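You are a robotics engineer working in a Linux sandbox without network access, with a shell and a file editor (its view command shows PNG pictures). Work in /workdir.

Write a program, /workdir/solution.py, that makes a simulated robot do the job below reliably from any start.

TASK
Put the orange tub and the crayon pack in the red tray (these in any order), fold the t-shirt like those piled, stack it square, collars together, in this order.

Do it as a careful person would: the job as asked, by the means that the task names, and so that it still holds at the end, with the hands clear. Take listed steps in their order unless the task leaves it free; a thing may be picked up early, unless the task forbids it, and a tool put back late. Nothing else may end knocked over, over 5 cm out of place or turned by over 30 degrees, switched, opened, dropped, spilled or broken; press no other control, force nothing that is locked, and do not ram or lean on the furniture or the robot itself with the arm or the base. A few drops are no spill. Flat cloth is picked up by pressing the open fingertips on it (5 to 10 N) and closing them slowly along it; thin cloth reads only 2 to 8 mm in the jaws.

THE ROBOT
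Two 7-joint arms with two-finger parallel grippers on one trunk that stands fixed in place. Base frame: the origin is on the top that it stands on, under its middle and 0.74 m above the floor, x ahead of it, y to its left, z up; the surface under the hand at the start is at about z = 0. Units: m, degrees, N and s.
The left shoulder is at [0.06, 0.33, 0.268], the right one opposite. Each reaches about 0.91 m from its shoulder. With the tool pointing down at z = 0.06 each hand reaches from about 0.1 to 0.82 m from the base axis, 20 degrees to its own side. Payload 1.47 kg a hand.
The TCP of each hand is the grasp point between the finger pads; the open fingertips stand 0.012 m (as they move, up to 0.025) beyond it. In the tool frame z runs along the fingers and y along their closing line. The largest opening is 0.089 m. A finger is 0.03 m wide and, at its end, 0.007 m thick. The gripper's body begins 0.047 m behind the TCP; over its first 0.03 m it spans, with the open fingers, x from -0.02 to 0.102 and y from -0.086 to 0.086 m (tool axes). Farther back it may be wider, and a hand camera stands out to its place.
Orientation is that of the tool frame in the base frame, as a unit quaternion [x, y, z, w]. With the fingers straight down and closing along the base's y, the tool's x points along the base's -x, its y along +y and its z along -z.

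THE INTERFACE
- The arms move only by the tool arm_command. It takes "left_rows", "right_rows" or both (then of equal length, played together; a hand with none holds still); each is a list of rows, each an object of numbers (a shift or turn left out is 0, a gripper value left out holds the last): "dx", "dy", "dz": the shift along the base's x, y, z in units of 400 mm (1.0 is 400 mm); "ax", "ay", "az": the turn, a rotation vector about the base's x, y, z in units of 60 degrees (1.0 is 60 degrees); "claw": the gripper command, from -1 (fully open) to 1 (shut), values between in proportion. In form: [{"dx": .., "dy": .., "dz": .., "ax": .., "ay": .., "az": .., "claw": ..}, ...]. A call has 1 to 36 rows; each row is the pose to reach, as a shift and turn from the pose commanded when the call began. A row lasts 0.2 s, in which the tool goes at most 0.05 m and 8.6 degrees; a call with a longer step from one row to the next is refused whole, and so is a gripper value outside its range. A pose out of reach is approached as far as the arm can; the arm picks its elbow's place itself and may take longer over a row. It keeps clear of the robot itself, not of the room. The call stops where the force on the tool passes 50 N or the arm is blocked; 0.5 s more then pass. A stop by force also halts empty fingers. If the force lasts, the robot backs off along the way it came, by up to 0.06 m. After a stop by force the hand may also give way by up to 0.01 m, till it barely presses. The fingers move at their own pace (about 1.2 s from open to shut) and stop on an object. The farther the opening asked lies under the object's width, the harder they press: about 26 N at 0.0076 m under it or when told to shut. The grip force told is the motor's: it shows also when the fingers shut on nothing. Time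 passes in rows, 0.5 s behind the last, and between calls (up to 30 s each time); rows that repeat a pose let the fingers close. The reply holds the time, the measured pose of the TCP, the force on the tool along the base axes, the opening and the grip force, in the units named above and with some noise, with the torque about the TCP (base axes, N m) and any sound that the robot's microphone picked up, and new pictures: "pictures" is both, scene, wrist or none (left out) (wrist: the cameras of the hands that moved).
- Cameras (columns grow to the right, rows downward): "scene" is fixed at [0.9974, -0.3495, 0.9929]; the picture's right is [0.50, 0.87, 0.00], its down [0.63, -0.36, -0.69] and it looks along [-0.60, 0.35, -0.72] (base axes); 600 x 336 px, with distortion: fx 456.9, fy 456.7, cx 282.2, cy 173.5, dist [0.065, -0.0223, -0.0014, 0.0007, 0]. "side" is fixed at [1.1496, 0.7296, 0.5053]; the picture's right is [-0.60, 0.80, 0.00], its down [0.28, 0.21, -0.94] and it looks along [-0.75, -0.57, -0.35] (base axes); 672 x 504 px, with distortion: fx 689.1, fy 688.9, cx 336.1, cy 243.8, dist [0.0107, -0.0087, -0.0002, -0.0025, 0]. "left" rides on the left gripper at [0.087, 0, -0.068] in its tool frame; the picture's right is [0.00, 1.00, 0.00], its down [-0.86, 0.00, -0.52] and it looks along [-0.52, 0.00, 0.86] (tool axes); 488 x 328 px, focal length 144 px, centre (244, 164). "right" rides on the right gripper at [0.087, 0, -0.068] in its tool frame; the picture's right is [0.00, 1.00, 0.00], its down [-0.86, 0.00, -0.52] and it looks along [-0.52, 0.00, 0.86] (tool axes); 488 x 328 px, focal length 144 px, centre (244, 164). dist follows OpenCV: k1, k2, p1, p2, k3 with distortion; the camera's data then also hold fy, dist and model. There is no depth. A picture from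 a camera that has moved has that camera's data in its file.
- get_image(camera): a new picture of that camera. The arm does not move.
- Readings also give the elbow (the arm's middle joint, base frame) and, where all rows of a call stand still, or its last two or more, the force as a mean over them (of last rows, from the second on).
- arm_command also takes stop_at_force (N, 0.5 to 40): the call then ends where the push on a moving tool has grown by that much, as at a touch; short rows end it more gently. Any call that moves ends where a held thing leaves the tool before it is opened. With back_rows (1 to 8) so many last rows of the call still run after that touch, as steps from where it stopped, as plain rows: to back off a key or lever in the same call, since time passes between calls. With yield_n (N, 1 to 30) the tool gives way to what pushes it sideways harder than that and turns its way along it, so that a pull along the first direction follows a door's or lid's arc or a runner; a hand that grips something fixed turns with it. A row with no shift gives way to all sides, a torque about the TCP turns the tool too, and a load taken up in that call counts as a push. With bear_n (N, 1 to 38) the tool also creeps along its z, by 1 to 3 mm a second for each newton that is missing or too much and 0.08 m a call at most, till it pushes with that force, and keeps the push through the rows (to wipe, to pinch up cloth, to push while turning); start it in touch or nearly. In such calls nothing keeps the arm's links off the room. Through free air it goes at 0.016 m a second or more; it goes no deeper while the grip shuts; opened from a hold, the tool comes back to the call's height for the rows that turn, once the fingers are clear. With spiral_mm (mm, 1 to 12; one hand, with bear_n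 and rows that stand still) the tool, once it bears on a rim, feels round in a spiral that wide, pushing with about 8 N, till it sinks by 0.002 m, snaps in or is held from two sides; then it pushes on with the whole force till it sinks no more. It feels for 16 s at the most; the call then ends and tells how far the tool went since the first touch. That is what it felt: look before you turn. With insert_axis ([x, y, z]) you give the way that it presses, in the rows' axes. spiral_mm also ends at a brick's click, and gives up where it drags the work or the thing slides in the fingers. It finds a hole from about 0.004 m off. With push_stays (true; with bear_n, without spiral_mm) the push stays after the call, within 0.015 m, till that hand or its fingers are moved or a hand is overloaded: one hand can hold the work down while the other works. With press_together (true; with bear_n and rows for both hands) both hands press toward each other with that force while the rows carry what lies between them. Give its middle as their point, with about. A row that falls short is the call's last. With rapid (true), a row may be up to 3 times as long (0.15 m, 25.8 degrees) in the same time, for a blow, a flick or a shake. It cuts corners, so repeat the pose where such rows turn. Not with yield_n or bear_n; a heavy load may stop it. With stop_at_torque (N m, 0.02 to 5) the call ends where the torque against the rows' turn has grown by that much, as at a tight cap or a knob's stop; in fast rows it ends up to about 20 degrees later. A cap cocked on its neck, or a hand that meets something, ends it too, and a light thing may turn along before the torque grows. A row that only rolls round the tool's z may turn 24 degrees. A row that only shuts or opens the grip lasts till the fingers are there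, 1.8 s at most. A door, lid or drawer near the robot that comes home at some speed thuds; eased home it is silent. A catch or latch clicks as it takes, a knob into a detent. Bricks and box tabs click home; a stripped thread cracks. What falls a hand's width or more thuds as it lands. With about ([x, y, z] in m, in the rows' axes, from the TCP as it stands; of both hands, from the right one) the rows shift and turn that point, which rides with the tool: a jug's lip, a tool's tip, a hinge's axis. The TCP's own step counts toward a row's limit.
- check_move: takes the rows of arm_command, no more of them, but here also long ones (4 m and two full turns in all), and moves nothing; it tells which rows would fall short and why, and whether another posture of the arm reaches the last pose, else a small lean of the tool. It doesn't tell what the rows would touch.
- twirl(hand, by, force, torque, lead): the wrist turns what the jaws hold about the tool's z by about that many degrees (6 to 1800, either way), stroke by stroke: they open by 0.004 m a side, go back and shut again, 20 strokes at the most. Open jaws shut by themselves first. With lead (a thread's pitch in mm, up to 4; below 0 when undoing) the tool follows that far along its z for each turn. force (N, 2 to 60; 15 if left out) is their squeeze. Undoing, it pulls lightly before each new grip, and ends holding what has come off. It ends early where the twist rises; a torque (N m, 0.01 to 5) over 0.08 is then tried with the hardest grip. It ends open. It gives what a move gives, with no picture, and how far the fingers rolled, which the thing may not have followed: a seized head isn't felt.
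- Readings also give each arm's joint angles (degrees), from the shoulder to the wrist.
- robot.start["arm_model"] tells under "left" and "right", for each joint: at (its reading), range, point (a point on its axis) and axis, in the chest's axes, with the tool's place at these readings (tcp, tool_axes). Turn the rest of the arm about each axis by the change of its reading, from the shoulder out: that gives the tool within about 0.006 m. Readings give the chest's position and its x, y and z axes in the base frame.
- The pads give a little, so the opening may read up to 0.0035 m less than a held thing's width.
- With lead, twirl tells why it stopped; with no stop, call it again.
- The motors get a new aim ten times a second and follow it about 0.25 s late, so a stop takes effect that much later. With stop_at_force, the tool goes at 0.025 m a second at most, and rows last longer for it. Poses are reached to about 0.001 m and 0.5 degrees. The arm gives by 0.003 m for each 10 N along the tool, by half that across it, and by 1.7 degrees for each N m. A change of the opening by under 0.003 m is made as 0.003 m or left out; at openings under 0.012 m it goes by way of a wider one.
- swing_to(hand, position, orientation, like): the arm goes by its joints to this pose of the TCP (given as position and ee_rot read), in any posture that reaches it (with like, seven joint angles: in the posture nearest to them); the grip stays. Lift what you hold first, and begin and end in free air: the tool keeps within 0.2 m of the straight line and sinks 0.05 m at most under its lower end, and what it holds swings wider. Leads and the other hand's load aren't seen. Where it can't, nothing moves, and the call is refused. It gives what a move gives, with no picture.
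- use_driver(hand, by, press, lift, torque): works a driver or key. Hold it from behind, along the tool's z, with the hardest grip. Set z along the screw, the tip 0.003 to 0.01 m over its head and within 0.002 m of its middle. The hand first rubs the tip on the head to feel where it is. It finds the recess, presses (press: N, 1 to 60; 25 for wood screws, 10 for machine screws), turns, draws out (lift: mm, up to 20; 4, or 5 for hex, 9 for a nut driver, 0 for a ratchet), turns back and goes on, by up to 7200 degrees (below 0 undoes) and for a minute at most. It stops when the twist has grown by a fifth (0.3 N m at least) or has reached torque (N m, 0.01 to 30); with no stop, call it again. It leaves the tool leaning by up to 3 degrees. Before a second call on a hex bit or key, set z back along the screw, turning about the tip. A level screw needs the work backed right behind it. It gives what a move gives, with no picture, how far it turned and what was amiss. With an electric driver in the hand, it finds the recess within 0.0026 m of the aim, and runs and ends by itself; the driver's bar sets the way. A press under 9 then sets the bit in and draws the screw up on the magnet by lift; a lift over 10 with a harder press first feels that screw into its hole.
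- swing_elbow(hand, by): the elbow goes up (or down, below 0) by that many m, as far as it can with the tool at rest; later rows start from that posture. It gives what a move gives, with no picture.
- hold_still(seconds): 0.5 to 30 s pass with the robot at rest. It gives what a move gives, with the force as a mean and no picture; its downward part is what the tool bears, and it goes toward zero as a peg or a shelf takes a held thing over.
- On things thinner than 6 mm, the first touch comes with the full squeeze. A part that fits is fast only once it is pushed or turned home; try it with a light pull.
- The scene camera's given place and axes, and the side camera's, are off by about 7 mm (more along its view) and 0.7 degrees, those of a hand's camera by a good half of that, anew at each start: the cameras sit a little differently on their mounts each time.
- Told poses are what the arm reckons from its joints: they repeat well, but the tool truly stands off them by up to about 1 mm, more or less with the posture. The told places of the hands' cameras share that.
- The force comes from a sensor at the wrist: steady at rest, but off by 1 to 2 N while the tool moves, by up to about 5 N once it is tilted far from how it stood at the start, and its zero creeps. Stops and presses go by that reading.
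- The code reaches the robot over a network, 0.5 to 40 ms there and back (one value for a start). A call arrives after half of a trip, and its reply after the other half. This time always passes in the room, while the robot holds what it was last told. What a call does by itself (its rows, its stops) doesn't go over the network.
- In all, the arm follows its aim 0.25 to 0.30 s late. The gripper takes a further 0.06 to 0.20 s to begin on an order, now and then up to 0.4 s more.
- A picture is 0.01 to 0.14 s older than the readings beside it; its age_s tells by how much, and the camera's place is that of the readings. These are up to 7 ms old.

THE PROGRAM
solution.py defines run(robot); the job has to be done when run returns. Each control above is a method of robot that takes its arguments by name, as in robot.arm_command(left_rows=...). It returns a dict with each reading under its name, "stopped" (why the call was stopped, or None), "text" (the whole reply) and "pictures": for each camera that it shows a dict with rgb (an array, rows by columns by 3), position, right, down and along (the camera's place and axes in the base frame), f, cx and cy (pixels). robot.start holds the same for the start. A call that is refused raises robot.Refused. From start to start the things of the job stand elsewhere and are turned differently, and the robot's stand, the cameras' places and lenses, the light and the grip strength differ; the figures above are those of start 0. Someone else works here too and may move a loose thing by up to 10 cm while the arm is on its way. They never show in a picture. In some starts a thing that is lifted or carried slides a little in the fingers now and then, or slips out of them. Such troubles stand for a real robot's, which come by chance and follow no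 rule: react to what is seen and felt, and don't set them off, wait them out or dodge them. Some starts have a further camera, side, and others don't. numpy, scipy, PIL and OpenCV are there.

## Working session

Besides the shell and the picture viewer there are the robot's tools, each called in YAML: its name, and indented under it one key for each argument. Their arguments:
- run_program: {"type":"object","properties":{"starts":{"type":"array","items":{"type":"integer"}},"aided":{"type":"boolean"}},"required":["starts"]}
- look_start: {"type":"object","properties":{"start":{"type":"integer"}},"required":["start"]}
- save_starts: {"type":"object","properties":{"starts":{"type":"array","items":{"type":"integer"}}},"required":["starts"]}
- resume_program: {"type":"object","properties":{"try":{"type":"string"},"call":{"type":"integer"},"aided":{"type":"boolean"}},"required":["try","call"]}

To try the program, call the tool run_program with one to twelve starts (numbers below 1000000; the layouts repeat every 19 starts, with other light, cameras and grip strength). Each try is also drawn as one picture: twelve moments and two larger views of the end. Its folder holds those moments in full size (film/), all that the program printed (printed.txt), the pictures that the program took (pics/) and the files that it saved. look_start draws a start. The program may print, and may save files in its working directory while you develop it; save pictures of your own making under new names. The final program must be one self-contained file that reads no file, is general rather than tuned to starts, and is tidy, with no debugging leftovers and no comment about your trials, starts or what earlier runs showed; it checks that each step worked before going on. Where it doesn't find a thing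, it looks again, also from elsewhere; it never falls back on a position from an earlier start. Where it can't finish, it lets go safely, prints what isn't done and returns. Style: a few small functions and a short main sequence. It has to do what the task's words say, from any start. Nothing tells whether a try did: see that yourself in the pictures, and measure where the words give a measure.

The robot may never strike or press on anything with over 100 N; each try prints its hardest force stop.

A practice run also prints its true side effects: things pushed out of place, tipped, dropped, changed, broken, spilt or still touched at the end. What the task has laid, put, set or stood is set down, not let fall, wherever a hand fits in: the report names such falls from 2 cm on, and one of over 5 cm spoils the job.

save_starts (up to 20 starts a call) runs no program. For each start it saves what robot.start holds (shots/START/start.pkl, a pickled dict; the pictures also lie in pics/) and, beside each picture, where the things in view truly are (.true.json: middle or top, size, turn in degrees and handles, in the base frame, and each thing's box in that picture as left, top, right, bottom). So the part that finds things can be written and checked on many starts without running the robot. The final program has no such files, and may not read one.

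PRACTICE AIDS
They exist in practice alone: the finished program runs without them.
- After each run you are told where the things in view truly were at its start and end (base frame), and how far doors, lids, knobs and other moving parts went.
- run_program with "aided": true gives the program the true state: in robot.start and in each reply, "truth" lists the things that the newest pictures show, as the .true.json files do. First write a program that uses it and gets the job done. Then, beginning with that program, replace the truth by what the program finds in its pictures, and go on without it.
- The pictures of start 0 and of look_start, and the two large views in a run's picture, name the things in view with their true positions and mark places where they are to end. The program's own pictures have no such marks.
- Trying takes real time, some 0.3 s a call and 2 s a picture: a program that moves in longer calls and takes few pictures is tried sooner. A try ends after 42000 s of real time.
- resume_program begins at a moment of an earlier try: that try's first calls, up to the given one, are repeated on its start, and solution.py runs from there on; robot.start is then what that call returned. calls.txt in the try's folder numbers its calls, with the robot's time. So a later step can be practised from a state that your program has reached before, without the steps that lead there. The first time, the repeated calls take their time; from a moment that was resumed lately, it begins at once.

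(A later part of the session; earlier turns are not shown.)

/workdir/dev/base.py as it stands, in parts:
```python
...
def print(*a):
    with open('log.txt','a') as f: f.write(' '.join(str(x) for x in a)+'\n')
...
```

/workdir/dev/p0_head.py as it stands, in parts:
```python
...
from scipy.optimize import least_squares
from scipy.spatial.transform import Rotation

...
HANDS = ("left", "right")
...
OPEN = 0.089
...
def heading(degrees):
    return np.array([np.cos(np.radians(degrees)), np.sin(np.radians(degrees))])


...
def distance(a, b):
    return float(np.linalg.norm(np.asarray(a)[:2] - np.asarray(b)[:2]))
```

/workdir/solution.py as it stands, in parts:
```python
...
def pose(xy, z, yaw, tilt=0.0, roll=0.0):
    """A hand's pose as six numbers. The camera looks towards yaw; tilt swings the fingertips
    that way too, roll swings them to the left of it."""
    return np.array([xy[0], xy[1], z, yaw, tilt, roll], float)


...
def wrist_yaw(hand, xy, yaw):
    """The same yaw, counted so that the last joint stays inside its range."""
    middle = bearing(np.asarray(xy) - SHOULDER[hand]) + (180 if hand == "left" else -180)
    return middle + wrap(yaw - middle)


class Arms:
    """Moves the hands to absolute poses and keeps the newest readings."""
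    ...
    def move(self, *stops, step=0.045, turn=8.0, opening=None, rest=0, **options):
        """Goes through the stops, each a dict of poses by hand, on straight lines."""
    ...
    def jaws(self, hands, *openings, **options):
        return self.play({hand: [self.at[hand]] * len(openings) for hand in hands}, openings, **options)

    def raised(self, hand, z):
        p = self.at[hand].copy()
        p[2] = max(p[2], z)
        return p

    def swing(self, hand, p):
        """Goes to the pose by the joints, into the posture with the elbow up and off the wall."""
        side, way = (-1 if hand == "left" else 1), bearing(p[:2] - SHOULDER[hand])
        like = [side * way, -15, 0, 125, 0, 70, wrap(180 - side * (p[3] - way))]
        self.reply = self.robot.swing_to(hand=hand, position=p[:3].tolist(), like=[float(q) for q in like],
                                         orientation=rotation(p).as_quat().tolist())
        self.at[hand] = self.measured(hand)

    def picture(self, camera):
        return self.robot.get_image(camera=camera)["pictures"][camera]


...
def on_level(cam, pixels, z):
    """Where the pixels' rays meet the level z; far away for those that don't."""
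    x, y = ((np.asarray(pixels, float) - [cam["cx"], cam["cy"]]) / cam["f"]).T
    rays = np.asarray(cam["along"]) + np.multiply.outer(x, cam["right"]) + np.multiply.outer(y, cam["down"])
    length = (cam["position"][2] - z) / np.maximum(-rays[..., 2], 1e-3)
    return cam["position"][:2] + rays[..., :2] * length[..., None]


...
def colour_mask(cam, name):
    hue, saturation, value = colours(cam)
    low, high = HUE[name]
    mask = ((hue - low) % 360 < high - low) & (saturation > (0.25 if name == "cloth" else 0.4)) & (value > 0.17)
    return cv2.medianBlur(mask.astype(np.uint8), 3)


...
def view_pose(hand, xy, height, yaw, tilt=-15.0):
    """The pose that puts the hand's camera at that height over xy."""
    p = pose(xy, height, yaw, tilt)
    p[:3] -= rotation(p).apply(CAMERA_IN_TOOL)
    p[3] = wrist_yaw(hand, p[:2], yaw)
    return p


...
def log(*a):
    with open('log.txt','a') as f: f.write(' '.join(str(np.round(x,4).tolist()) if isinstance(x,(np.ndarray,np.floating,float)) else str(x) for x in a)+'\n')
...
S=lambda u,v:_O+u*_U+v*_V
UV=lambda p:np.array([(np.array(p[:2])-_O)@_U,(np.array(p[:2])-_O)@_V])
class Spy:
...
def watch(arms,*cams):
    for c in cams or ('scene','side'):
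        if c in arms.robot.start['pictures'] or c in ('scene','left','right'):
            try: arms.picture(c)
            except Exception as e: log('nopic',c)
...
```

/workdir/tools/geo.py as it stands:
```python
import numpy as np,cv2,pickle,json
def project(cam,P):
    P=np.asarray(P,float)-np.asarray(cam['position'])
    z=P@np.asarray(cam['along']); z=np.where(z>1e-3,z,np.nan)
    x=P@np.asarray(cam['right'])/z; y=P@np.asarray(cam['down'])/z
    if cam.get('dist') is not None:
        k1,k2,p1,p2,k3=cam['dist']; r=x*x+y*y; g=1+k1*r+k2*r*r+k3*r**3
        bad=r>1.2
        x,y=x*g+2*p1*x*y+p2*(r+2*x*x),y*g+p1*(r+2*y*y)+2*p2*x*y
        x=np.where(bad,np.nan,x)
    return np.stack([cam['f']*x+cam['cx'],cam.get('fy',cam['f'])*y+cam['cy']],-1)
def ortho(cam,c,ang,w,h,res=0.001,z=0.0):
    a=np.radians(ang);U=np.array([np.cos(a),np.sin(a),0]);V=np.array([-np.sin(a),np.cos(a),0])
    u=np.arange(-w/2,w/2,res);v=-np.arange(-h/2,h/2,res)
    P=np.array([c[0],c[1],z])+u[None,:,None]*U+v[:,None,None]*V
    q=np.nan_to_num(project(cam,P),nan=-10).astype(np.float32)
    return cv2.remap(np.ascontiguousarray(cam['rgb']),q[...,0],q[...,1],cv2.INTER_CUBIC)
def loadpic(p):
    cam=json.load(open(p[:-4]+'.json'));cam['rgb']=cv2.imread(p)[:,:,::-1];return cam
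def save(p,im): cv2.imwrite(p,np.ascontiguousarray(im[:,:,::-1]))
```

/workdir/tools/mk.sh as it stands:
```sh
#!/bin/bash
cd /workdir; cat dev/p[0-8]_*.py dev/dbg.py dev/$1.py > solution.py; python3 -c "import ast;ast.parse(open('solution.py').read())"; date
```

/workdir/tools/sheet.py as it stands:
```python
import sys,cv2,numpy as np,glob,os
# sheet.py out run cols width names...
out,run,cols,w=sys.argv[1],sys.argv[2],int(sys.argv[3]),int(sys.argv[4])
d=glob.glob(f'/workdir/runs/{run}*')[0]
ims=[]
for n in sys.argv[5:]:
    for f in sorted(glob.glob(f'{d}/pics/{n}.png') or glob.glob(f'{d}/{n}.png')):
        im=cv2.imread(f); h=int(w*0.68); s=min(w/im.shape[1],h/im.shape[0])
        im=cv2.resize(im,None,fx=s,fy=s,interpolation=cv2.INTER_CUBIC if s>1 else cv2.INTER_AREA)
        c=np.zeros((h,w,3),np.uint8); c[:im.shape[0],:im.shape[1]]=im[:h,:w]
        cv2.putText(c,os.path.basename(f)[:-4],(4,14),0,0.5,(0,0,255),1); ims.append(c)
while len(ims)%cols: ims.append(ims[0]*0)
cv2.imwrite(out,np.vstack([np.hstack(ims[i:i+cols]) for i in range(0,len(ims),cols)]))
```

View /workdir/out/a.png

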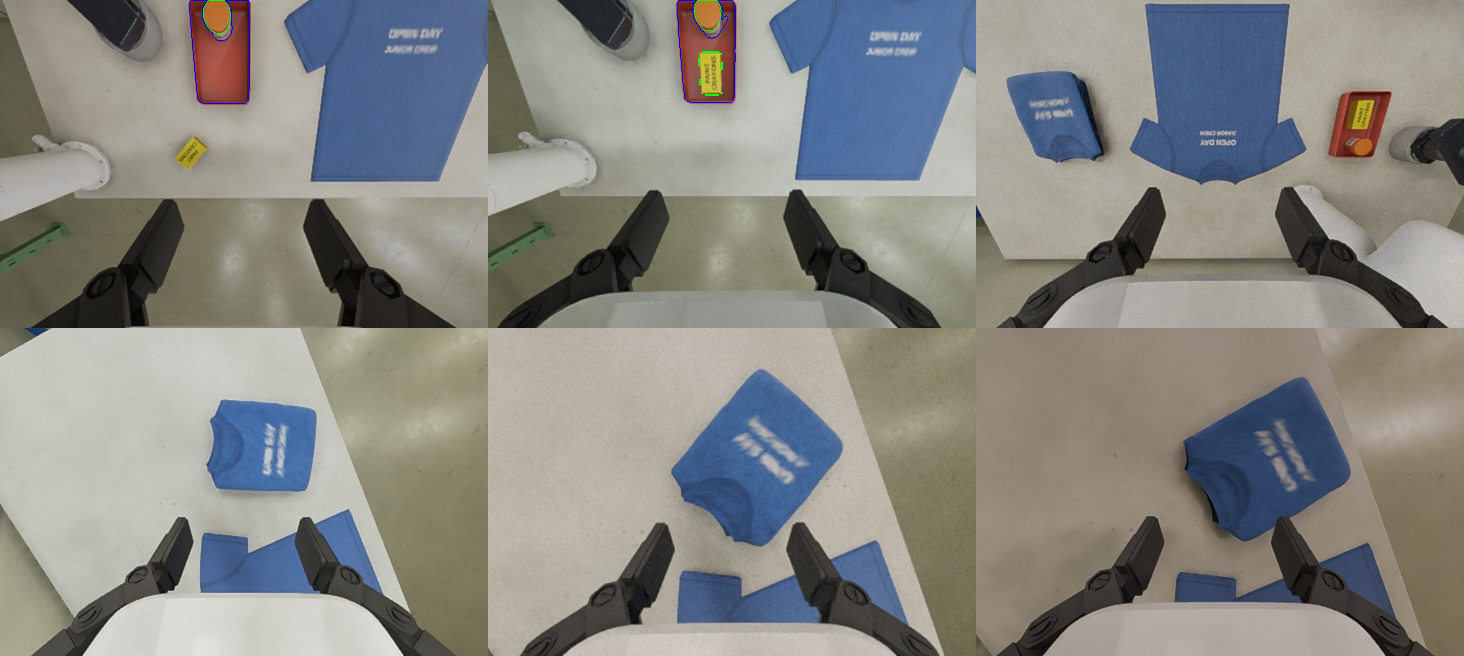

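```bash
cd /workdir; sed -i 's/^TRAY_VIEWS = .*/TRAY_VIEWS = (((0.22, 0.06), -45), ((0.22, -0.08), -135), ((0.38, 0.12), -45), ((0.2, 0.15), -10))/' dev/p3_tray.py
cat > dev/p4_cloth.py <<'E'

# ---------------------------------------------------------------- seeing cloth

class Sheet:
    """An outline of cloth in its own axes: v runs towards the collar, u to the right of that."""

    def __init__(self, outline, axis):
        self.outline, self.axis = outline, axis
        self.u, self.v = outline @ heading(axis - 90), outline @ heading(axis)

    def point(self, u, v):
        return u * heading(self.axis - 90) + v * heading(self.axis)

    def across(self, v):
        """The left and the right edge at v."""
        near = np.abs(self.v - v) < max(0.003, np.abs(self.v - v).min() + 0.001)
        return np.array([self.u[near].min(), self.u[near].max()])

    def along(self, u):
        """The bottom and the top edge at u."""
        near = np.abs(self.u - u) < max(0.003, np.abs(self.u - u).min() + 0.001)
        return np.array([self.v[near].min(), self.v[near].max()])

    def squared(self, first, last):
        """The same outline with its axis along the sides, between two distances from the bottom."""
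        levels = self.v.min() + np.linspace(first, last, 15)
        slope = np.polyfit(levels, [self.across(v).mean() for v in levels], 1)[0]
        return Sheet(self.outline, self.axis - np.degrees(np.arctan(slope)))


def area(outline):
    return cv2.contourArea(np.float32(outline))


def cloth_outlines(cam, z):
    """The outlines of all cloth that lies whole in the picture, on the level z, the largest first."""
    outlines = []
    for contour in cv2.findContours(colour_mask(cam, "cloth"), cv2.RETR_EXTERNAL, cv2.CHAIN_APPROX_NONE)[0]:
        outline = on_level(cam, contour[:, 0], z)
        if len(outline) > 60 and area(outline) > 0.015 and np.linalg.norm(outline - cam["position"][:2], axis=1).max() < 0.8:
            steps = np.append(0, np.cumsum(np.linalg.norm(np.diff(outline, axis=0), axis=1) + 1e-9))
            even = np.arange(0, steps[-1], 0.002)
            outlines.append(np.column_stack([np.interp(even, steps, column) for column in outline.T]))
    return sorted(outlines, key=area, reverse=True)


def mirror_axis(outline):
    """The direction of the outline's line of symmetry (either way), and how far it is from symmetric."""
    points = outline[::3] - outline.mean(0)
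    tree = cKDTree(points)
    misfit = [tree.query(points - 2 * np.outer(points @ heading(a + 90), heading(a + 90)))[0].mean() for a in range(180)]
    return float(np.argmin(misfit)), min(misfit)


def open_shirt(outline):
    axis, _ = mirror_axis(outline)
    sheet = Sheet(outline, axis)
    if sheet.v[sheet.u.argmax()] < (sheet.v.min() + sheet.v.max()) / 2:  # the sleeves are at the collar's end
        sheet = Sheet(outline, axis + 180)
    return sheet.squared(0.03, 0.2)


def look_at_cloth(arms, xy, yaw, height=0.42, z=0.004):
    arms.move({hand: arms.raised(hand, 0.12) for hand in HANDS})
    arms.move({"left": view_pose("left", xy, height, yaw, -20), "right": pose((0.36, -0.08), 0.2, -45)}, opening=OPEN, rest=1)
    return min(cloth_outlines(arms.picture("left"), z), key=lambda outline: distance(outline.mean(0), xy))

E
sed -i 's/^from scipy.spatial.transform/from scipy.spatial import cKDTree\n&/' dev/p0_head.py
python3 - <<'E' >> dev/dbg.py
import pickle
d={}
for i in range(19):
    s=pickle.load(open(f'/workdir/shots/{i}/start.pkl','rb')); d[tuple(s['left_position'])]=i
print('STARTS=',d)
print('''
def which(robot): return STARTS.get(tuple(robot.start['left_position']))
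import pickle as _p
_pic=Arms.picture
def _picture(self,camera):
    c=_pic(self,camera); n=self.robot.n
    cv2.imwrite(f'c{n:03d}_{camera}.png',np.ascontiguousarray(c['rgb'][:,:,::-1]))
    import json; json.dump({k:(np.asarray(v).tolist()) for k,v in c.items() if k!='rgb'},open(f'c{n:03d}_{camera}.json','w'))
    return c
Arms.picture=_picture
''')
E
cat > dev/e4.py <<'E'

def pinch(arms,poses,P):
    hands=list(poses)
    over={h:p+[0,0,0.05,0,0,0] for h,p in poses.items()}
    arms.move(over,opening=P['op'])
    arms.move({h:p+[0,0,0.029,0,0,0] for h,p in poses.items()},step=0.012)
    arms.jaws(hands,P['op'],*np.linspace(P['op'],0,P['rows']+1)[1:],bear_n=P.get('N',7))

def fold_under(arms,g0,a0,g1,a1,side,hang,P):
    yaw=lambda h,xy,a: wrist_yaw(h,xy,a if h=='left' else a+180)
    pinch(arms,{h:pose(g0[h],0,yaw(h,g0[h],a0)) for h in HANDS},P)
    out=side*heading(a1-90)
    g1={h:g1[h]+(1 if h=='left' else -1)*P['ten']/2*heading(a1) for h in HANDS}
    H=P.get('H') if side<0 and P.get('H') else hang+0.032
    def at(back,z,roll=0): return {h:pose(g1[h]-out*back,z,yaw(h,g1[h],a1),0,roll*side*(1 if h=='left' else -1)) for h in HANDS}
    top=at(min(H-0.03,hang)*P.get('k',1),H)
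    first={h:arms.at[h]+(top[h]-arms.at[h])*[.12,.12,.25,.12,0,0] for h in HANDS}
    arms.move(first,top,step=P['step'],rest=1); watch(arms)
    r=P.get('roll',0)
    arms.move(at(0.02,0.04,r),at(0.005,0.032-r*0.0001,r),step=P['step']); watch(arms)
    arms.jaws(HANDS,0.02)
    if P.get('sweep'): arms.move(at(-0.025,0.04,r),at(-0.03,0.08),step=0.02)
    else: arms.move(at(-0.01,0.08),step=0.02)

VAR={2:dict(op=0.035,rows=1,ten=0.005,step=0.03,sweep=1),
     3:dict(op=0.035,rows=3,ten=0.015,step=0.03,sweep=0),
     4:dict(op=0.025,rows=2,ten=0.01,step=0.03,sweep=0),
     7:dict(op=0.05,rows=2,ten=0.01,step=0.02,sweep=1),
     12:dict(op=0.035,rows=2,ten=0.0,step=0.03,sweep=1,H=0.26),
     13:dict(op=0.025,rows=1,ten=0.02,step=0.02,sweep=1)}
def run(robot):
    P=VAR[which(robot)]; log(P)
    arms=Arms(Spy(robot))
    arms.swing('right',pose((0.36,-0.08),0.2,-45))
    arms.swing('left',view_pose('left',(0.43,0.32),0.42,135,-20))
    sh=open_shirt(look_at_cloth(arms,(0.43,0.32),135))
    W=0.189
    l,r=np.mean([sh.across(sh.v.min()+d) for d in (0.05,0.1,0.15,0.2)],0); mid=(l+r)/2
    u=mid-W/2; b,t=sh.along(u); hang=np.ptp(sh.u)/2-W/2
    log('shirt',sh.axis,r-l,np.ptp(sh.u),np.ptp(sh.v),t-b,UV(sh.point(mid,b)))
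    g0={'right':sh.point(u,b+0.018),'left':sh.point(u,t-0.022)}
    a1=110; N=S(-0.221,0.11)
    g1={'right':N,'left':N+heading(a1)*distance(*g0.values())}
    fold_under(arms,g0,sh.axis,g1,a1,-1,hang,P)
    c=N+0.22*heading(a1)+0.12*heading(a1-90)
    sh=Sheet(look_at_cloth(arms,c,a1),a1).squared(0.03,0.2); watch(arms)
    b=np.median(sh.along(sh.across(sh.v.min()+0.1).mean())[0])
    log('after1',sh.axis,[np.round(sh.across(b+d),3).tolist() for d in (0.02,0.1,0.2,0.3,0.4)],np.ptp(sh.v))
    u=np.mean([sh.across(b+d)[0] for d in np.linspace(0.03,0.38,12)])+W
    b,t=sh.along(u)
    g0={'right':sh.point(u,b+0.018),'left':sh.point(u,t-0.022)}
    fold_under(arms,g0,sh.axis,g0,sh.axis,1,hang,P)
    sh=Sheet(look_at_cloth(arms,c,a1),a1).squared(0.03,0.38); watch(arms)
    log('after2',sh.axis,[np.round(np.ptp(sh.across(sh.v.min()+d)),3) for d in (0.02,0.1,0.2,0.3,0.4)],np.ptp(sh.v))
E
tools/mk.sh e4; python3 - <<'E'
import sys;sys.path.insert(0,'/workdir');sys.path.insert(0,'/workdir/tools')
import solution as s,numpy as np,glob
from geo import loadpic
for d in sorted(glob.glob('/workdir/runs/005*')):
    cam=loadpic(sorted(glob.glob(d+'/pics/*left.png'))[-3]); cam={k:np.array(v) for k,v in cam.items()}
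    sh=s.open_shirt(s.cloth_outlines(cam,0.004)[0]); l,r=sh.across(sh.v.min()+0.1); b,t=sh.along((l+r)/2)
    print(d[-7:],np.round([sh.axis,r-l,np.ptp(sh.u),np.ptp(sh.v),t-b,*sh.point((l+r)/2,b),np.ptp(sh.along((l+r)/2-0.095))],4))
E
```

```text
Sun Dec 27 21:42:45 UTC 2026
_start0 [135.0066   0.3259   0.5113   0.4409   0.4271   0.6171   0.1656   0.4204]
_start1 [135.0826   0.3191   0.5003   0.4324   0.4204   0.6104   0.1688   0.4125]
start11 [135.0546   0.328    0.5097   0.4407   0.4271   0.6119   0.1646   0.4203]
start13 [134.6335   0.3263   0.5051   0.4403   0.4249   0.6125   0.1456   0.4185]
start17 [134.9693   0.3292   0.5153   0.4447   0.4297   0.6194   0.1646   0.4226]
_start5 [134.787    0.3364   0.5229   0.4495   0.4348   0.6206   0.1554   0.4298]
_start6 [135.1377   0.3299   0.5121   0.4447   0.4309   0.6198   0.1625   0.4238]
_start9 [135.0664   0.3313   0.5127   0.4192   0.4055   0.6024   0.1385   0.3994]
```

run_program:
  starts: [2,3,4,7,12,13]
  aided: true

```text
start 2: the program ran to its end; ended at 40 s after 37 calls; force stops 1, the hardest at 56 N; side effects: none; picture: runs/006_start2/film.png
truly, at the start (base frame, m): orange tub middle [0.344, -0.029, 0.021], turned 140.0 degrees; odds tray top [0.156, 0.085, 0.004], turned 135.0 degrees; crayon pack middle [0.134, -0.064, 0.011], turned -87.0 degrees; blue t-shirt middle [0.44, 0.292, 0.002], its own corners (two of the hem, then the upper outer ends) [[0.49, 0.011, 0.002], [0.722, 0.249, 0.002], [0.535, 0.553, 0.003], [0.182, 0.192, 0.003]], the middle of its top edge [0.295, 0.434, 0.002], 100% lying open; red tray middle [0.156, 0.085, 0.015], turned 135.0 degrees
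truly, at the end (base frame, m): orange tub middle [0.344, -0.029, 0.021], turned 140.0 degrees; odds tray top [0.156, 0.085, 0.004], turned 135.0 degrees; crayon pack middle [0.134, -0.064, 0.011], turned -87.0 degrees; blue t-shirt middle [0.44, 0.292, 0.002], its own corners (two of the hem, then the upper outer ends) [[0.49, 0.011, 0.002], [0.722, 0.249, 0.002], [0.535, 0.553, 0.003], [0.182, 0.192, 0.003]], the middle of its top edge [0.295, 0.434, 0.002], 100% lying open; red tray middle [0.156, 0.085, 0.015], turned 135.0 degrees; folded blue t-shirt middle [0.759, 0.508, 0.031], turned 38.0 degrees; folded blue t-shirt middle [0.763, 0.525, 0.01], turned 35.0 degrees

start 3: the program ran to its end; ended at 41 s after 37 calls; force stops 0; side effects: none; picture: runs/006_start3/film.png
truly, at the start (base frame, m): orange tub middle [0.316, 0.031, 0.021], turned -147.0 degrees; odds tray top [0.156, 0.085, 0.004], turned 135.0 degrees; crayon pack middle [0.261, -0.139, 0.011], turned 136.0 degrees; blue t-shirt middle [0.419, 0.307, 0.002], its own corners (two of the hem, then the upper outer ends) [[0.454, 0.023, 0.002], [0.699, 0.249, 0.002], [0.527, 0.562, 0.002], [0.156, 0.22, 0.003]], the middle of its top edge [0.282, 0.456, 0.002], 100% lying open; folded blue t-shirt middle [0.773, 0.546, 0.031], turned 24.0 degrees; red tray middle [0.156, 0.085, 0.015], turned 135.0 degrees
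truly, at the end (base frame, m): orange tub middle [0.316, 0.031, 0.021], turned -147.0 degrees; odds tray top [0.156, 0.085, 0.004], turned 135.0 degrees; crayon pack middle [0.261, -0.139, 0.011], turned 136.0 degrees; blue t-shirt middle [0.419, 0.307, 0.002], its own corners (two of the hem, then the upper outer ends) [[0.454, 0.023, 0.002], [0.699, 0.249, 0.002], [0.527, 0.562, 0.002], [0.156, 0.22, 0.003]], the middle of its top edge [0.282, 0.456, 0.002], 100% lying open; red tray middle [0.156, 0.085, 0.015], turned 135.0 degrees

start 4: the program ran to its end; ended at 35 s after 37 calls; force stops 0; side effects: none; picture: runs/006_start4/film.png
truly, at the start (base frame, m): orange tub middle [0.258, -0.052, 0.021], turned 13.0 degrees; odds tray top [0.156, 0.085, 0.004], turned 135.0 degrees; crayon pack middle [0.137, -0.093, 0.011], turned 145.0 degrees; blue t-shirt middle [0.42, 0.321, 0.002], its own corners (two of the hem, then the upper outer ends) [[0.474, 0.041, 0.002], [0.702, 0.283, 0.002], [0.51, 0.583, 0.003], [0.163, 0.216, 0.003]], the middle of its top edge [0.272, 0.46, 0.002], 100% lying open; red tray middle [0.156, 0.085, 0.015], turned 135.0 degrees
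truly, at the end (base frame, m): orange tub middle [0.258, -0.052, 0.021], turned 13.0 degrees; odds tray top [0.156, 0.085, 0.004], turned 135.0 degrees; crayon pack middle [0.137, -0.093, 0.011], turned 145.0 degrees; blue t-shirt middle [0.42, 0.321, 0.002], its own corners (two of the hem, then the upper outer ends) [[0.474, 0.041, 0.002], [0.702, 0.283, 0.002], [0.51, 0.583, 0.002], [0.163, 0.216, 0.002]], the middle of its top edge [0.272, 0.46, 0.002], 100% lying open; red tray middle [0.156, 0.085, 0.015], turned 135.0 degrees

start 7: the program ran to its end; ended at 42 s after 37 calls; force stops 0; side effects: none; picture: runs/006_start7/film.png
truly, at the start (base frame, m): orange tub middle [0.294, -0.102, 0.021], turned -87.0 degrees; odds tray top [0.156, 0.085, 0.004], turned 135.0 degrees; crayon pack middle [0.355, -0.007, 0.011], turned 173.0 degrees; blue t-shirt middle [0.428, 0.323, 0.002], its own corners (two of the hem, then the upper outer ends) [[0.471, 0.041, 0.002], [0.709, 0.274, 0.002], [0.528, 0.582, 0.003], [0.167, 0.229, 0.003]], the middle of its top edge [0.286, 0.468, 0.002], 100% lying open; folded blue t-shirt middle [0.787, 0.503, 0.031], turned 45.0 degrees; folded blue t-shirt middle [0.786, 0.517, 0.01], turned 42.0 degrees
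truly, at the end (base frame, m): orange tub middle [0.294, -0.102, 0.021], turned -87.0 degrees; odds tray top [0.156, 0.085, 0.004], turned 135.0 degrees; crayon pack middle [0.355, -0.007, 0.011], turned 173.0 degrees; blue t-shirt middle [0.428, 0.323, 0.002], its own corners (two of the hem, then the upper outer ends) [[0.471, 0.041, 0.002], [0.709, 0.274, 0.002], [0.528, 0.582, 0.003], [0.167, 0.229, 0.003]], the middle of its top edge [0.286, 0.468, 0.002], 100% lying open; red tray middle [0.156, 0.085, 0.015], turned 135.0 degrees

start 12: the program ran to its end; ended at 40 s after 37 calls; force stops 0; side effects: none; picture: runs/006_start12/film.png
truly, at the start (base frame, m): orange tub middle [0.305, 0.022, 0.021], turned -84.0 degrees; odds tray top [0.156, 0.085, 0.004], turned 135.0 degrees; crayon pack middle [0.261, -0.091, 0.011], turned 120.0 degrees; blue t-shirt middle [0.452, 0.308, 0.002], its own corners (two of the hem, then the upper outer ends) [[0.5, 0.027, 0.002], [0.733, 0.264, 0.002], [0.547, 0.568, 0.003], [0.193, 0.208, 0.003]], the middle of its top edge [0.307, 0.45, 0.002], 100% lying open; red tray middle [0.156, 0.085, 0.015], turned 135.0 degrees
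truly, at the end (base frame, m): orange tub middle [0.305, 0.022, 0.021], turned -84.0 degrees; odds tray top [0.156, 0.085, 0.004], turned 135.0 degrees; crayon pack middle [0.261, -0.091, 0.011], turned 120.0 degrees; blue t-shirt middle [0.452, 0.308, 0.002], its own corners (two of the hem, then the upper outer ends) [[0.5, 0.027, 0.002], [0.733, 0.264, 0.002], [0.547, 0.568, 0.002], [0.193, 0.208, 0.003]], the middle of its top edge [0.307, 0.45, 0.002], 100% lying open; red tray middle [0.156, 0.085, 0.015], turned 135.0 degrees

start 13: the program ran to its end; ended at 42 s after 37 calls; force stops 0; side effects: none; picture: runs/006_start13/film.png
truly, at the start (base frame, m): orange tub middle [0.197, -0.147, 0.021], turned 19.0 degrees; odds tray top [0.156, 0.085, 0.004], turned 135.0 degrees; crayon pack middle [0.304, -0.073, 0.011], turned -173.0 degrees; blue t-shirt middle [0.446, 0.309, 0.002], its own corners (two of the hem, then the upper outer ends) [[0.491, 0.028, 0.002], [0.727, 0.262, 0.002], [0.544, 0.568, 0.003], [0.186, 0.213, 0.003]], the middle of its top edge [0.303, 0.453, 0.002], 100% lying open; folded blue t-shirt middle [0.788, 0.498, 0.031], turned 50.0 degrees; folded blue t-shirt middle [0.781, 0.511, 0.01], turned 47.0 degrees
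truly, at the end (base frame, m): orange tub middle [0.197, -0.147, 0.021], turned 19.0 degrees; odds tray top [0.156, 0.085, 0.004], turned 135.0 degrees; crayon pack middle [0.304, -0.073, 0.011], turned -173.0 degrees; blue t-shirt middle [0.404, 0.34, 0.008], its own corners (two of the hem, then the upper outer ends) [[0.435, 0.128, 0.002], [0.608, 0.187, 0.005], [0.552, 0.516, 0.002], [0.366, 0.41, 0.001]], the middle of its top edge [0.295, 0.505, 0.014], 73% lying open; red tray middle [0.156, 0.085, 0.015], turned 135.0 degrees
```

```bash
cd /workdir; for i in 2 3 13; do echo == $i; grep -v get_image runs/006_start$i/log.txt | cut -c1-230 | sed -n '1p;6,13p;17,24p'; done; for i in 4 7 12; do echo == $i; grep -v get_image runs/006_start$i/log.txt | cut -c1-230 | sed -n '1p;8,10p'; done
```

```text
== 2
{'op': 0.035, 'rows': 1, 'ten': 0.005, 'step': 0.03, 'sweep': 1}
shirt 135.9933 0.3289 0.5113 0.4441 0.4244 [-0.0223, -0.0194]
[6] t=9.9 3s L uv[-0.017, 0.303] z0.3259 F[-0.2, -0.2, 0.4] op0.0888 g0.1 R uv[-0.352, 0.01] z0.2007 F[0.1, 0.0, 0.0] op0.0888 g0.1 stopped in row 1 (left hand): the arm was blocked (forearm on something outside); the commanded po
[7] t=10.8 2s L uv[-0.019, 0.303] z0.3224 F[-0.2, -0.2, 0.1] op0.0888 g0.0 R uv[-0.349, 0.01] z0.1982 F[0.0, -0.2, -0.1] op0.0888 g0.1 stopped in row 2 (left hand): the arm was blocked (forearm on something outside); the commanded
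[8] t=13.4 7s L uv[-0.02, 0.301] z0.3181 F[-0.8, -0.1, 0.2] op0.0 g22.6 R uv[-0.348, 0.01] z0.194 F[0.0, -0.3, 0.2] op0.0 g22.9 
[9] t=16.4 11s L uv[0.089, 0.392] z0.193 F[0.2, 0.3, 0.0] op0.0 g22.5 R uv[-0.077, 0.04] z0.1924 F[-0.1, 0.0, -0.2] op0.0 g22.6 
[12] t=18.7 7s L uv[-0.053, 0.459] z0.0316 F[-0.1, 0.1, 0.1] op0.0 g22.5 R uv[-0.218, 0.106] z0.032 F[0.3, 0.0, 0.3] op0.0 g23.1 
[15] t=20.0 5s L uv[-0.053, 0.459] z0.0318 F[0.0, 0.1, 0.1] op0.02 g0.1 R uv[-0.218, 0.106] z0.0317 F[0.1, -0.2, 0.2] op0.02 g0.0 
[16] t=22.4 8s L uv[-0.083, 0.474] z0.0643 F[-0.1, 0.1, 0.0] op0.02 g0.1 R uv[-0.249, 0.12] z0.064 F[-0.1, -0.1, 0.2] op0.02 g0.0 stopped in row 5 (left hand): the arm was blocked (forearm on something outside); the commanded pose
[22] t=28.8 8s L uv[0.054, 0.267] z0.0613 F[-12.6, 17.9, 2.4] op0.0344 g0.2 R uv[-0.026, 0.152] z0.0593 F[12.5, -17.6, -1.7] op0.0348 g0.0 
[23] t=30.2 4s L uv[0.061, 0.26] z0.0587 F[-11.0, 20.1, 2.8] op0.0344 g0.1 R uv[-0.024, 0.152] z0.058 F[11.0, -20.3, -2.8] op0.0348 g0.0 
[24] t=31.8 4s L uv[0.061, 0.26] z0.055 F[-9.9, 20.8, 1.6] op0.0 g22.6 R uv[-0.023, 0.152] z0.0535 F[10.0, -21.0, -1.2] op0.0 g22.6 
[25] t=33.2 4s L uv[0.063, 0.267] z0.0711 F[-2.0, 30.9, -4.8] op0.0 g22.9 R uv[-0.01, 0.159] z0.0646 F[1.8, -31.1, 4.8] op0.0 g22.9 
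[28] t=34.5 3s L uv[0.068, 0.257] z0.0634 F[-10.8, 31.4, 0.6] op0.0 g22.7 R uv[-0.015, 0.151] z0.0585 F[10.6, -31.7, -0.3] op0.0 g22.3 
[31] t=35.8 2s L uv[0.069, 0.257] z0.063 F[-10.1, 31.1, 0.1] op0.02 g0.1 R uv[-0.015, 0.152] z0.0584 F[10.2, -31.4, 0.0] op0.02 g0.0 
[32] t=37.0 3s L uv[0.075, 0.246] z0.0594 F[-16.5, 32.9, 3.3] op0.02 g0.0 R uv[-0.018, 0.147] z0.0565 F[16.1, -32.6, -2.8] op0.02 g0.1 
[33] t=37.8 2s L uv[0.076, 0.246] z0.0879 F[-12.3, 35.1, -2.1] op0.02 g0.1 R uv[-0.015, 0.148] z0.083 F[12.4, -35.3, 2.1] op0.02 g0.0 
== 3
{'op': 0.035, 'rows': 3, 'ten': 0.015, 'step': 0.03, 'sweep': 0}
shirt 132.2781 0.3272 0.5127 0.4429 0.4213 [-0.0469, 0.0143]
[6] t=11.1 6s L uv[-0.015, 0.304] z0.3264 F[0.0, 0.3, -0.6] op0.0887 g0.0 R uv[-0.352, 0.008] z0.1995 F[-0.1, 0.0, -0.1] op0.0887 g0.2 stopped in row 1 (left hand): the arm was blocked (forearm on something outside); the commanded
[7] t=12.8 6s L uv[-0.014, 0.305] z0.3257 F[0.0, 0.9, -0.7] op0.0887 g0.0 R uv[-0.352, 0.008] z0.1994 F[0.0, -0.1, 0.1] op0.0887 g0.1 stopped in row 1 (left hand): the arm was blocked (forearm on something outside); the commanded 
[8] t=15.7 10s L uv[-0.013, 0.303] z0.3191 F[-0.4, 0.8, -0.1] op0.0 g23.2 R uv[-0.352, 0.008] z0.1904 F[0.0, -0.1, 0.1] op0.0 g22.2 
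[9] t=18.6 11s L uv[0.091, 0.394] z0.1943 F[-0.1, 0.0, 0.1] op0.0 g22.4 R uv[-0.077, 0.035] z0.1933 F[0.4, -0.5, -0.2] op0.0 g22.8 
[12] t=20.9 12s L uv[-0.053, 0.46] z0.0325 F[0.0, 0.4, 0.0] op0.0 g22.1 R uv[-0.219, 0.102] z0.032 F[0.3, 0.0, 0.1] op0.0 g22.6 
[15] t=22.3 10s L uv[-0.053, 0.459] z0.0325 F[0.1, 0.3, 0.0] op0.02 g0.1 R uv[-0.219, 0.101] z0.0321 F[0.2, -0.2, -0.1] op0.02 g0.0 
[16] t=23.4 4s L uv[-0.066, 0.467] z0.08 F[0.2, 0.4, -0.3] op0.02 g0.0 R uv[-0.233, 0.108] z0.0798 F[0.3, -0.2, -0.3] op0.02 g0.1 
[22] t=28.9 4s L uv[0.062, 0.363] z0.0801 F[-6.5, -3.0, 1.0] op0.0353 g0.0 R uv[-0.037, 0.187] z0.0746 F[6.4, 3.5, -1.1] op0.0353 g0.1 
[23] t=29.7 2s L uv[0.065, 0.359] z0.0779 F[-10.5, -5.6, 2.4] op0.0353 g0.0 R uv[-0.04, 0.185] z0.0729 F[10.6, 6.0, -2.2] op0.0353 g0.0 
[24] t=32.3 5s L uv[0.066, 0.36] z0.0668 F[-9.5, -3.8, 0.8] op0.0 g21.3 R uv[-0.037, 0.185] z0.0604 F[10.0, 3.4, -1.1] op0.0 g21.5 
[25] t=33.2 3s L uv[0.068, 0.364] z0.0805 F[-7.6, -0.1, -3.9] op0.0 g21.4 R uv[-0.032, 0.189] z0.069 F[8.0, 0.1, 3.9] op0.0 g21.3 
[28] t=34.0 2s L uv[0.074, 0.354] z0.075 F[-18.8, -11.4, 1.0] op0.0 g21.3 R uv[-0.039, 0.184] z0.0657 F[19.1, 11.2, -0.4] op0.0 g20.9 
[31] t=35.5 5s L uv[0.074, 0.354] z0.0754 F[-18.1, -11.0, 1.0] op0.02 g0.1 R uv[-0.04, 0.185] z0.0661 F[18.5, 11.0, -0.9] op0.02 g0.1 
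[32] t=36.3 4s L uv[0.079, 0.347] z0.0745 F[-24.9, -14.8, 1.9] op0.02 g0.0 R uv[-0.044, 0.18] z0.0663 F[25.2, 14.9, -1.9] op0.02 g0.1 
[33] t=37.5 3s L uv[0.082, 0.35] z0.116 F[-21.4, -7.6, -7.6] op0.02 g0.1 R uv[-0.036, 0.182] z0.1007 F[21.7, 7.6, 7.1] op0.02 g0.0 
== 13
{'op': 0.025, 'rows': 1, 'ten': 0.02, 'step': 0.02, 'sweep': 1}
shirt 134.6317 0.3256 0.5045 0.442 0.4207 [-0.0142, -0.0121]
[6] t=10.7 4s L uv[-0.106, 0.388] z0.0502 F[-0.2, 0.2, 0.3] op0.0249 g0.0 R uv[-0.107, 0.007] z0.0497 F[0.3, 0.1, 0.1] op0.0253 g0.1 
[7] t=11.7 9s L uv[-0.107, 0.388] z0.0296 F[-0.1, 0.1, 0.5] op0.0249 g0.1 R uv[-0.107, 0.007] z0.0297 F[0.2, -0.1, 0.4] op0.0253 g0.0 
[8] t=17.4 140s L uv[-0.105, 0.387] z0.0271 F[0.2, 0.6, 7.5] op0.0055 g2.6 R uv[-0.105, 0.007] z0.027 F[-0.7, -0.9, 8.1] op0.0004 g22.0 
[9] t=21.0 112s L uv[0.086, 0.398] z0.1864 F[0.6, -1.7, 0.1] op0.0035 g21.4 R uv[-0.085, 0.034] z0.1845 F[-0.1, 1.6, 0.0] op0.0004 g22.0 
[12] t=24.0 109s L uv[-0.053, 0.463] z0.0301 F[1.6, -1.6, 3.3] op0.0035 g21.9 R uv[-0.223, 0.099] z0.0269 F[-0.3, 1.5, 1.1] op0.0004 g21.8 
[15] t=25.2 22s L uv[-0.053, 0.463] z0.0297 F[-0.4, -0.5, 3.6] op0.0196 g0.1 R uv[-0.223, 0.099] z0.0272 F[0.1, -0.3, 1.2] op0.0196 g0.0 
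[16] t=26.9 17s L uv[-0.083, 0.477] z0.0623 F[0.1, 0.0, 0.2] op0.0196 g0.0 R uv[-0.253, 0.113] z0.0627 F[0.5, 0.5, 1.1] op0.0196 g0.0 stopped in row 5 (left hand): the arm was blocked (forearm on something outside); the commanded 
[22] t=32.9 15s L uv[0.044, 0.416] z0.0651 F[-4.2, 23.6, 2.0] op0.0249 g0.0 R uv[-0.035, 0.231] z0.0542 F[4.6, -23.9, -1.9] op0.0249 g0.0 
[23] t=33.6 10s L uv[0.046, 0.413] z0.0622 F[-8.4, 20.7, 3.7] op0.0249 g0.1 R uv[-0.037, 0.229] z0.0525 F[8.6, -20.6, -2.9] op0.0249 g0.0 
[24] t=35.0 19s L uv[0.047, 0.413] z0.061 F[-7.2, 22.6, 1.7] op0.0 g17.2 R uv[-0.035, 0.23] z0.05 F[7.7, -22.6, 0.1] op0.0 g18.1 
[25] t=36.0 12s L uv[0.042, 0.418] z0.0923 F[-8.0, 37.5, 0.2] op0.0 g17.3 R uv[-0.029, 0.237] z0.0782 F[8.5, -37.4, 0.3] op0.0 g17.9 
[28] t=36.8 2s L uv[0.046, 0.413] z0.0869 F[-14.5, 30.9, 4.5] op0.0 g17.8 R uv[-0.033, 0.234] z0.0731 F[14.4, -30.8, -4.2] op0.0 g17.8 
[31] t=38.0 2s L uv[0.046, 0.413] z0.0859 F[-15.1, 30.1, 4.2] op0.02 g0.1 R uv[-0.036, 0.233] z0.0732 F[15.6, -30.3, -4.0] op0.02 g0.0 
[32] t=38.7 1s L uv[0.049, 0.406] z0.0804 F[-24.2, 19.1, 8.3] op0.02 g0.1 R uv[-0.044, 0.228] z0.0692 F[23.9, -19.0, -7.9] op0.02 g0.0 
[33] t=39.5 1s L uv[0.049, 0.407] z0.0992 F[-23.1, 19.2, 7.1] op0.02 g0.1 R uv[-0.046, 0.228] z0.0874 F[23.5, -19.4, -7.0] op0.02 g0.0 
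== 4
{'op': 0.025, 'rows': 2, 'ten': 0.01, 'step': 0.03, 'sweep': 0}
[7] t=8.9 6s L uv[-0.049, 0.3] z0.3347 F[0.1, 0.1, 0.1] op0.025 g0.0 R uv[-0.349, 0.009] z0.1994 F[0.1, 0.0, 0.3] op0.0253 g0.1 stopped in row 1 (left hand): the arm was blocked (forearm on something outside); the commanded pose i
[8] t=10.9 7s L uv[-0.05, 0.299] z0.3258 F[0.0, 0.1, 0.1] op0.0 g22.8 R uv[-0.35, 0.009] z0.1906 F[0.0, 0.4, 0.2] op0.0 g22.2 
[9] t=13.7 11s L uv[0.084, 0.391] z0.1896 F[0.1, 0.0, 0.1] op0.0 g22.6 R uv[-0.08, 0.039] z0.1887 F[0.1, 0.1, -0.1] op0.0 g22.3 
== 7
{'op': 0.05, 'rows': 2, 'ten': 0.01, 'step': 0.02, 'sweep': 1}
[7] t=12.4 5s L uv[-0.015, 0.304] z0.3259 F[-0.1, 0.0, -0.1] op0.0889 g0.1 R uv[-0.352, 0.009] z0.1999 F[0.0, 0.1, -0.2] op0.0889 g0.0 stopped in row 1 (left hand): the arm was blocked (forearm on something outside); the commanded
[8] t=14.9 7s L uv[-0.015, 0.302] z0.321 F[0.0, 0.0, 0.1] op0.0 g20.4 R uv[-0.352, 0.01] z0.1943 F[-0.2, 0.1, 0.0] op0.0 g20.5 
[9] t=18.7 10s L uv[0.09, 0.393] z0.1947 F[-0.1, 0.0, 0.4] op0.0 g20.0 R uv[-0.076, 0.037] z0.1937 F[0.1, 0.0, -0.2] op0.0 g20.5 
== 12
{'op': 0.035, 'rows': 2, 'ten': 0.0, 'step': 0.03, 'sweep': 1, 'H': 0.26}
[7] t=11.3 2s L uv[-0.114, 0.385] z0.0453 F[0.2, -0.3, 0.1] op0.0343 g0.1 R uv[-0.112, 0.003] z0.0395 F[-0.1, -0.1, -0.1] op0.0348 g0.1 
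[8] t=13.3 20s L uv[-0.114, 0.385] z0.0391 F[0.2, -0.2, 0.1] op0.0 g17.4 R uv[-0.112, 0.003] z0.032 F[-0.1, -0.1, 0.3] op0.0 g17.0 
[9] t=16.4 12s L uv[0.085, 0.389] z0.2604 F[0.0, -0.1, -0.2] op0.0 g16.9 R uv[-0.077, 0.042] z0.261 F[0.0, -0.1, 0.1] op0.0 g16.8 
```

```bash
cd /workdir; rm -f out/a.png; ls runs/006_start3/film runs/006_start13/*.png | tr '\n' ' '; grep after runs/006_start13/log.txt; python3 tools/sheet.py out/b.png 006_start13 3 520 'c010*' 'c011*' 'c013*' 'c014*' 'c019*' 'c021*';  python3 tools/sheet.py out/c.png 006_start3 3 520 'film/0[1-3]*'; python3 -c "
import cv2,numpy as np
cv2.imwrite('out/a.png',np.vstack([cv2.imread('out/b.png'),cv2.imread('out/c.png')]))"
```

```text
runs/006_start13/c005_left.png runs/006_start13/c010_scene.png runs/006_start13/c011_side.png runs/006_start13/c013_scene.png runs/006_start13/c014_side.png runs/006_start13/c019_left.png runs/006_start13/c020_scene.png runs/006_start13/c021_side.png runs/006_start13/c026_scene.png runs/006_start13/c027_side.png runs/006_start13/c029_scene.png runs/006_start13/c030_side.png runs/006_start13/c035_left.png runs/006_start13/c036_scene.png runs/006_start13/c037_side.png runs/006_start13/film.png  runs/006_start3/film: 00_0s.png 01_7s.png 02_13s.png 03_19s.png 04_21s.png 05_27s.png 06_27s.png 07_32s.png 08_33s.png 09_40s.png 10_41s.png 11_41s.png after1 119.8769 [[0.411, 0.588], [0.413, 0.672], [0.462, 0.466], [0.462, 0.466], [0.462, 0.466]] 0.1958
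after2 107.0011 [np.float64(0.151), np.float64(0.246), np.float64(0.235), np.float64(0.298), np.float64(0.25)] 0.4392
```

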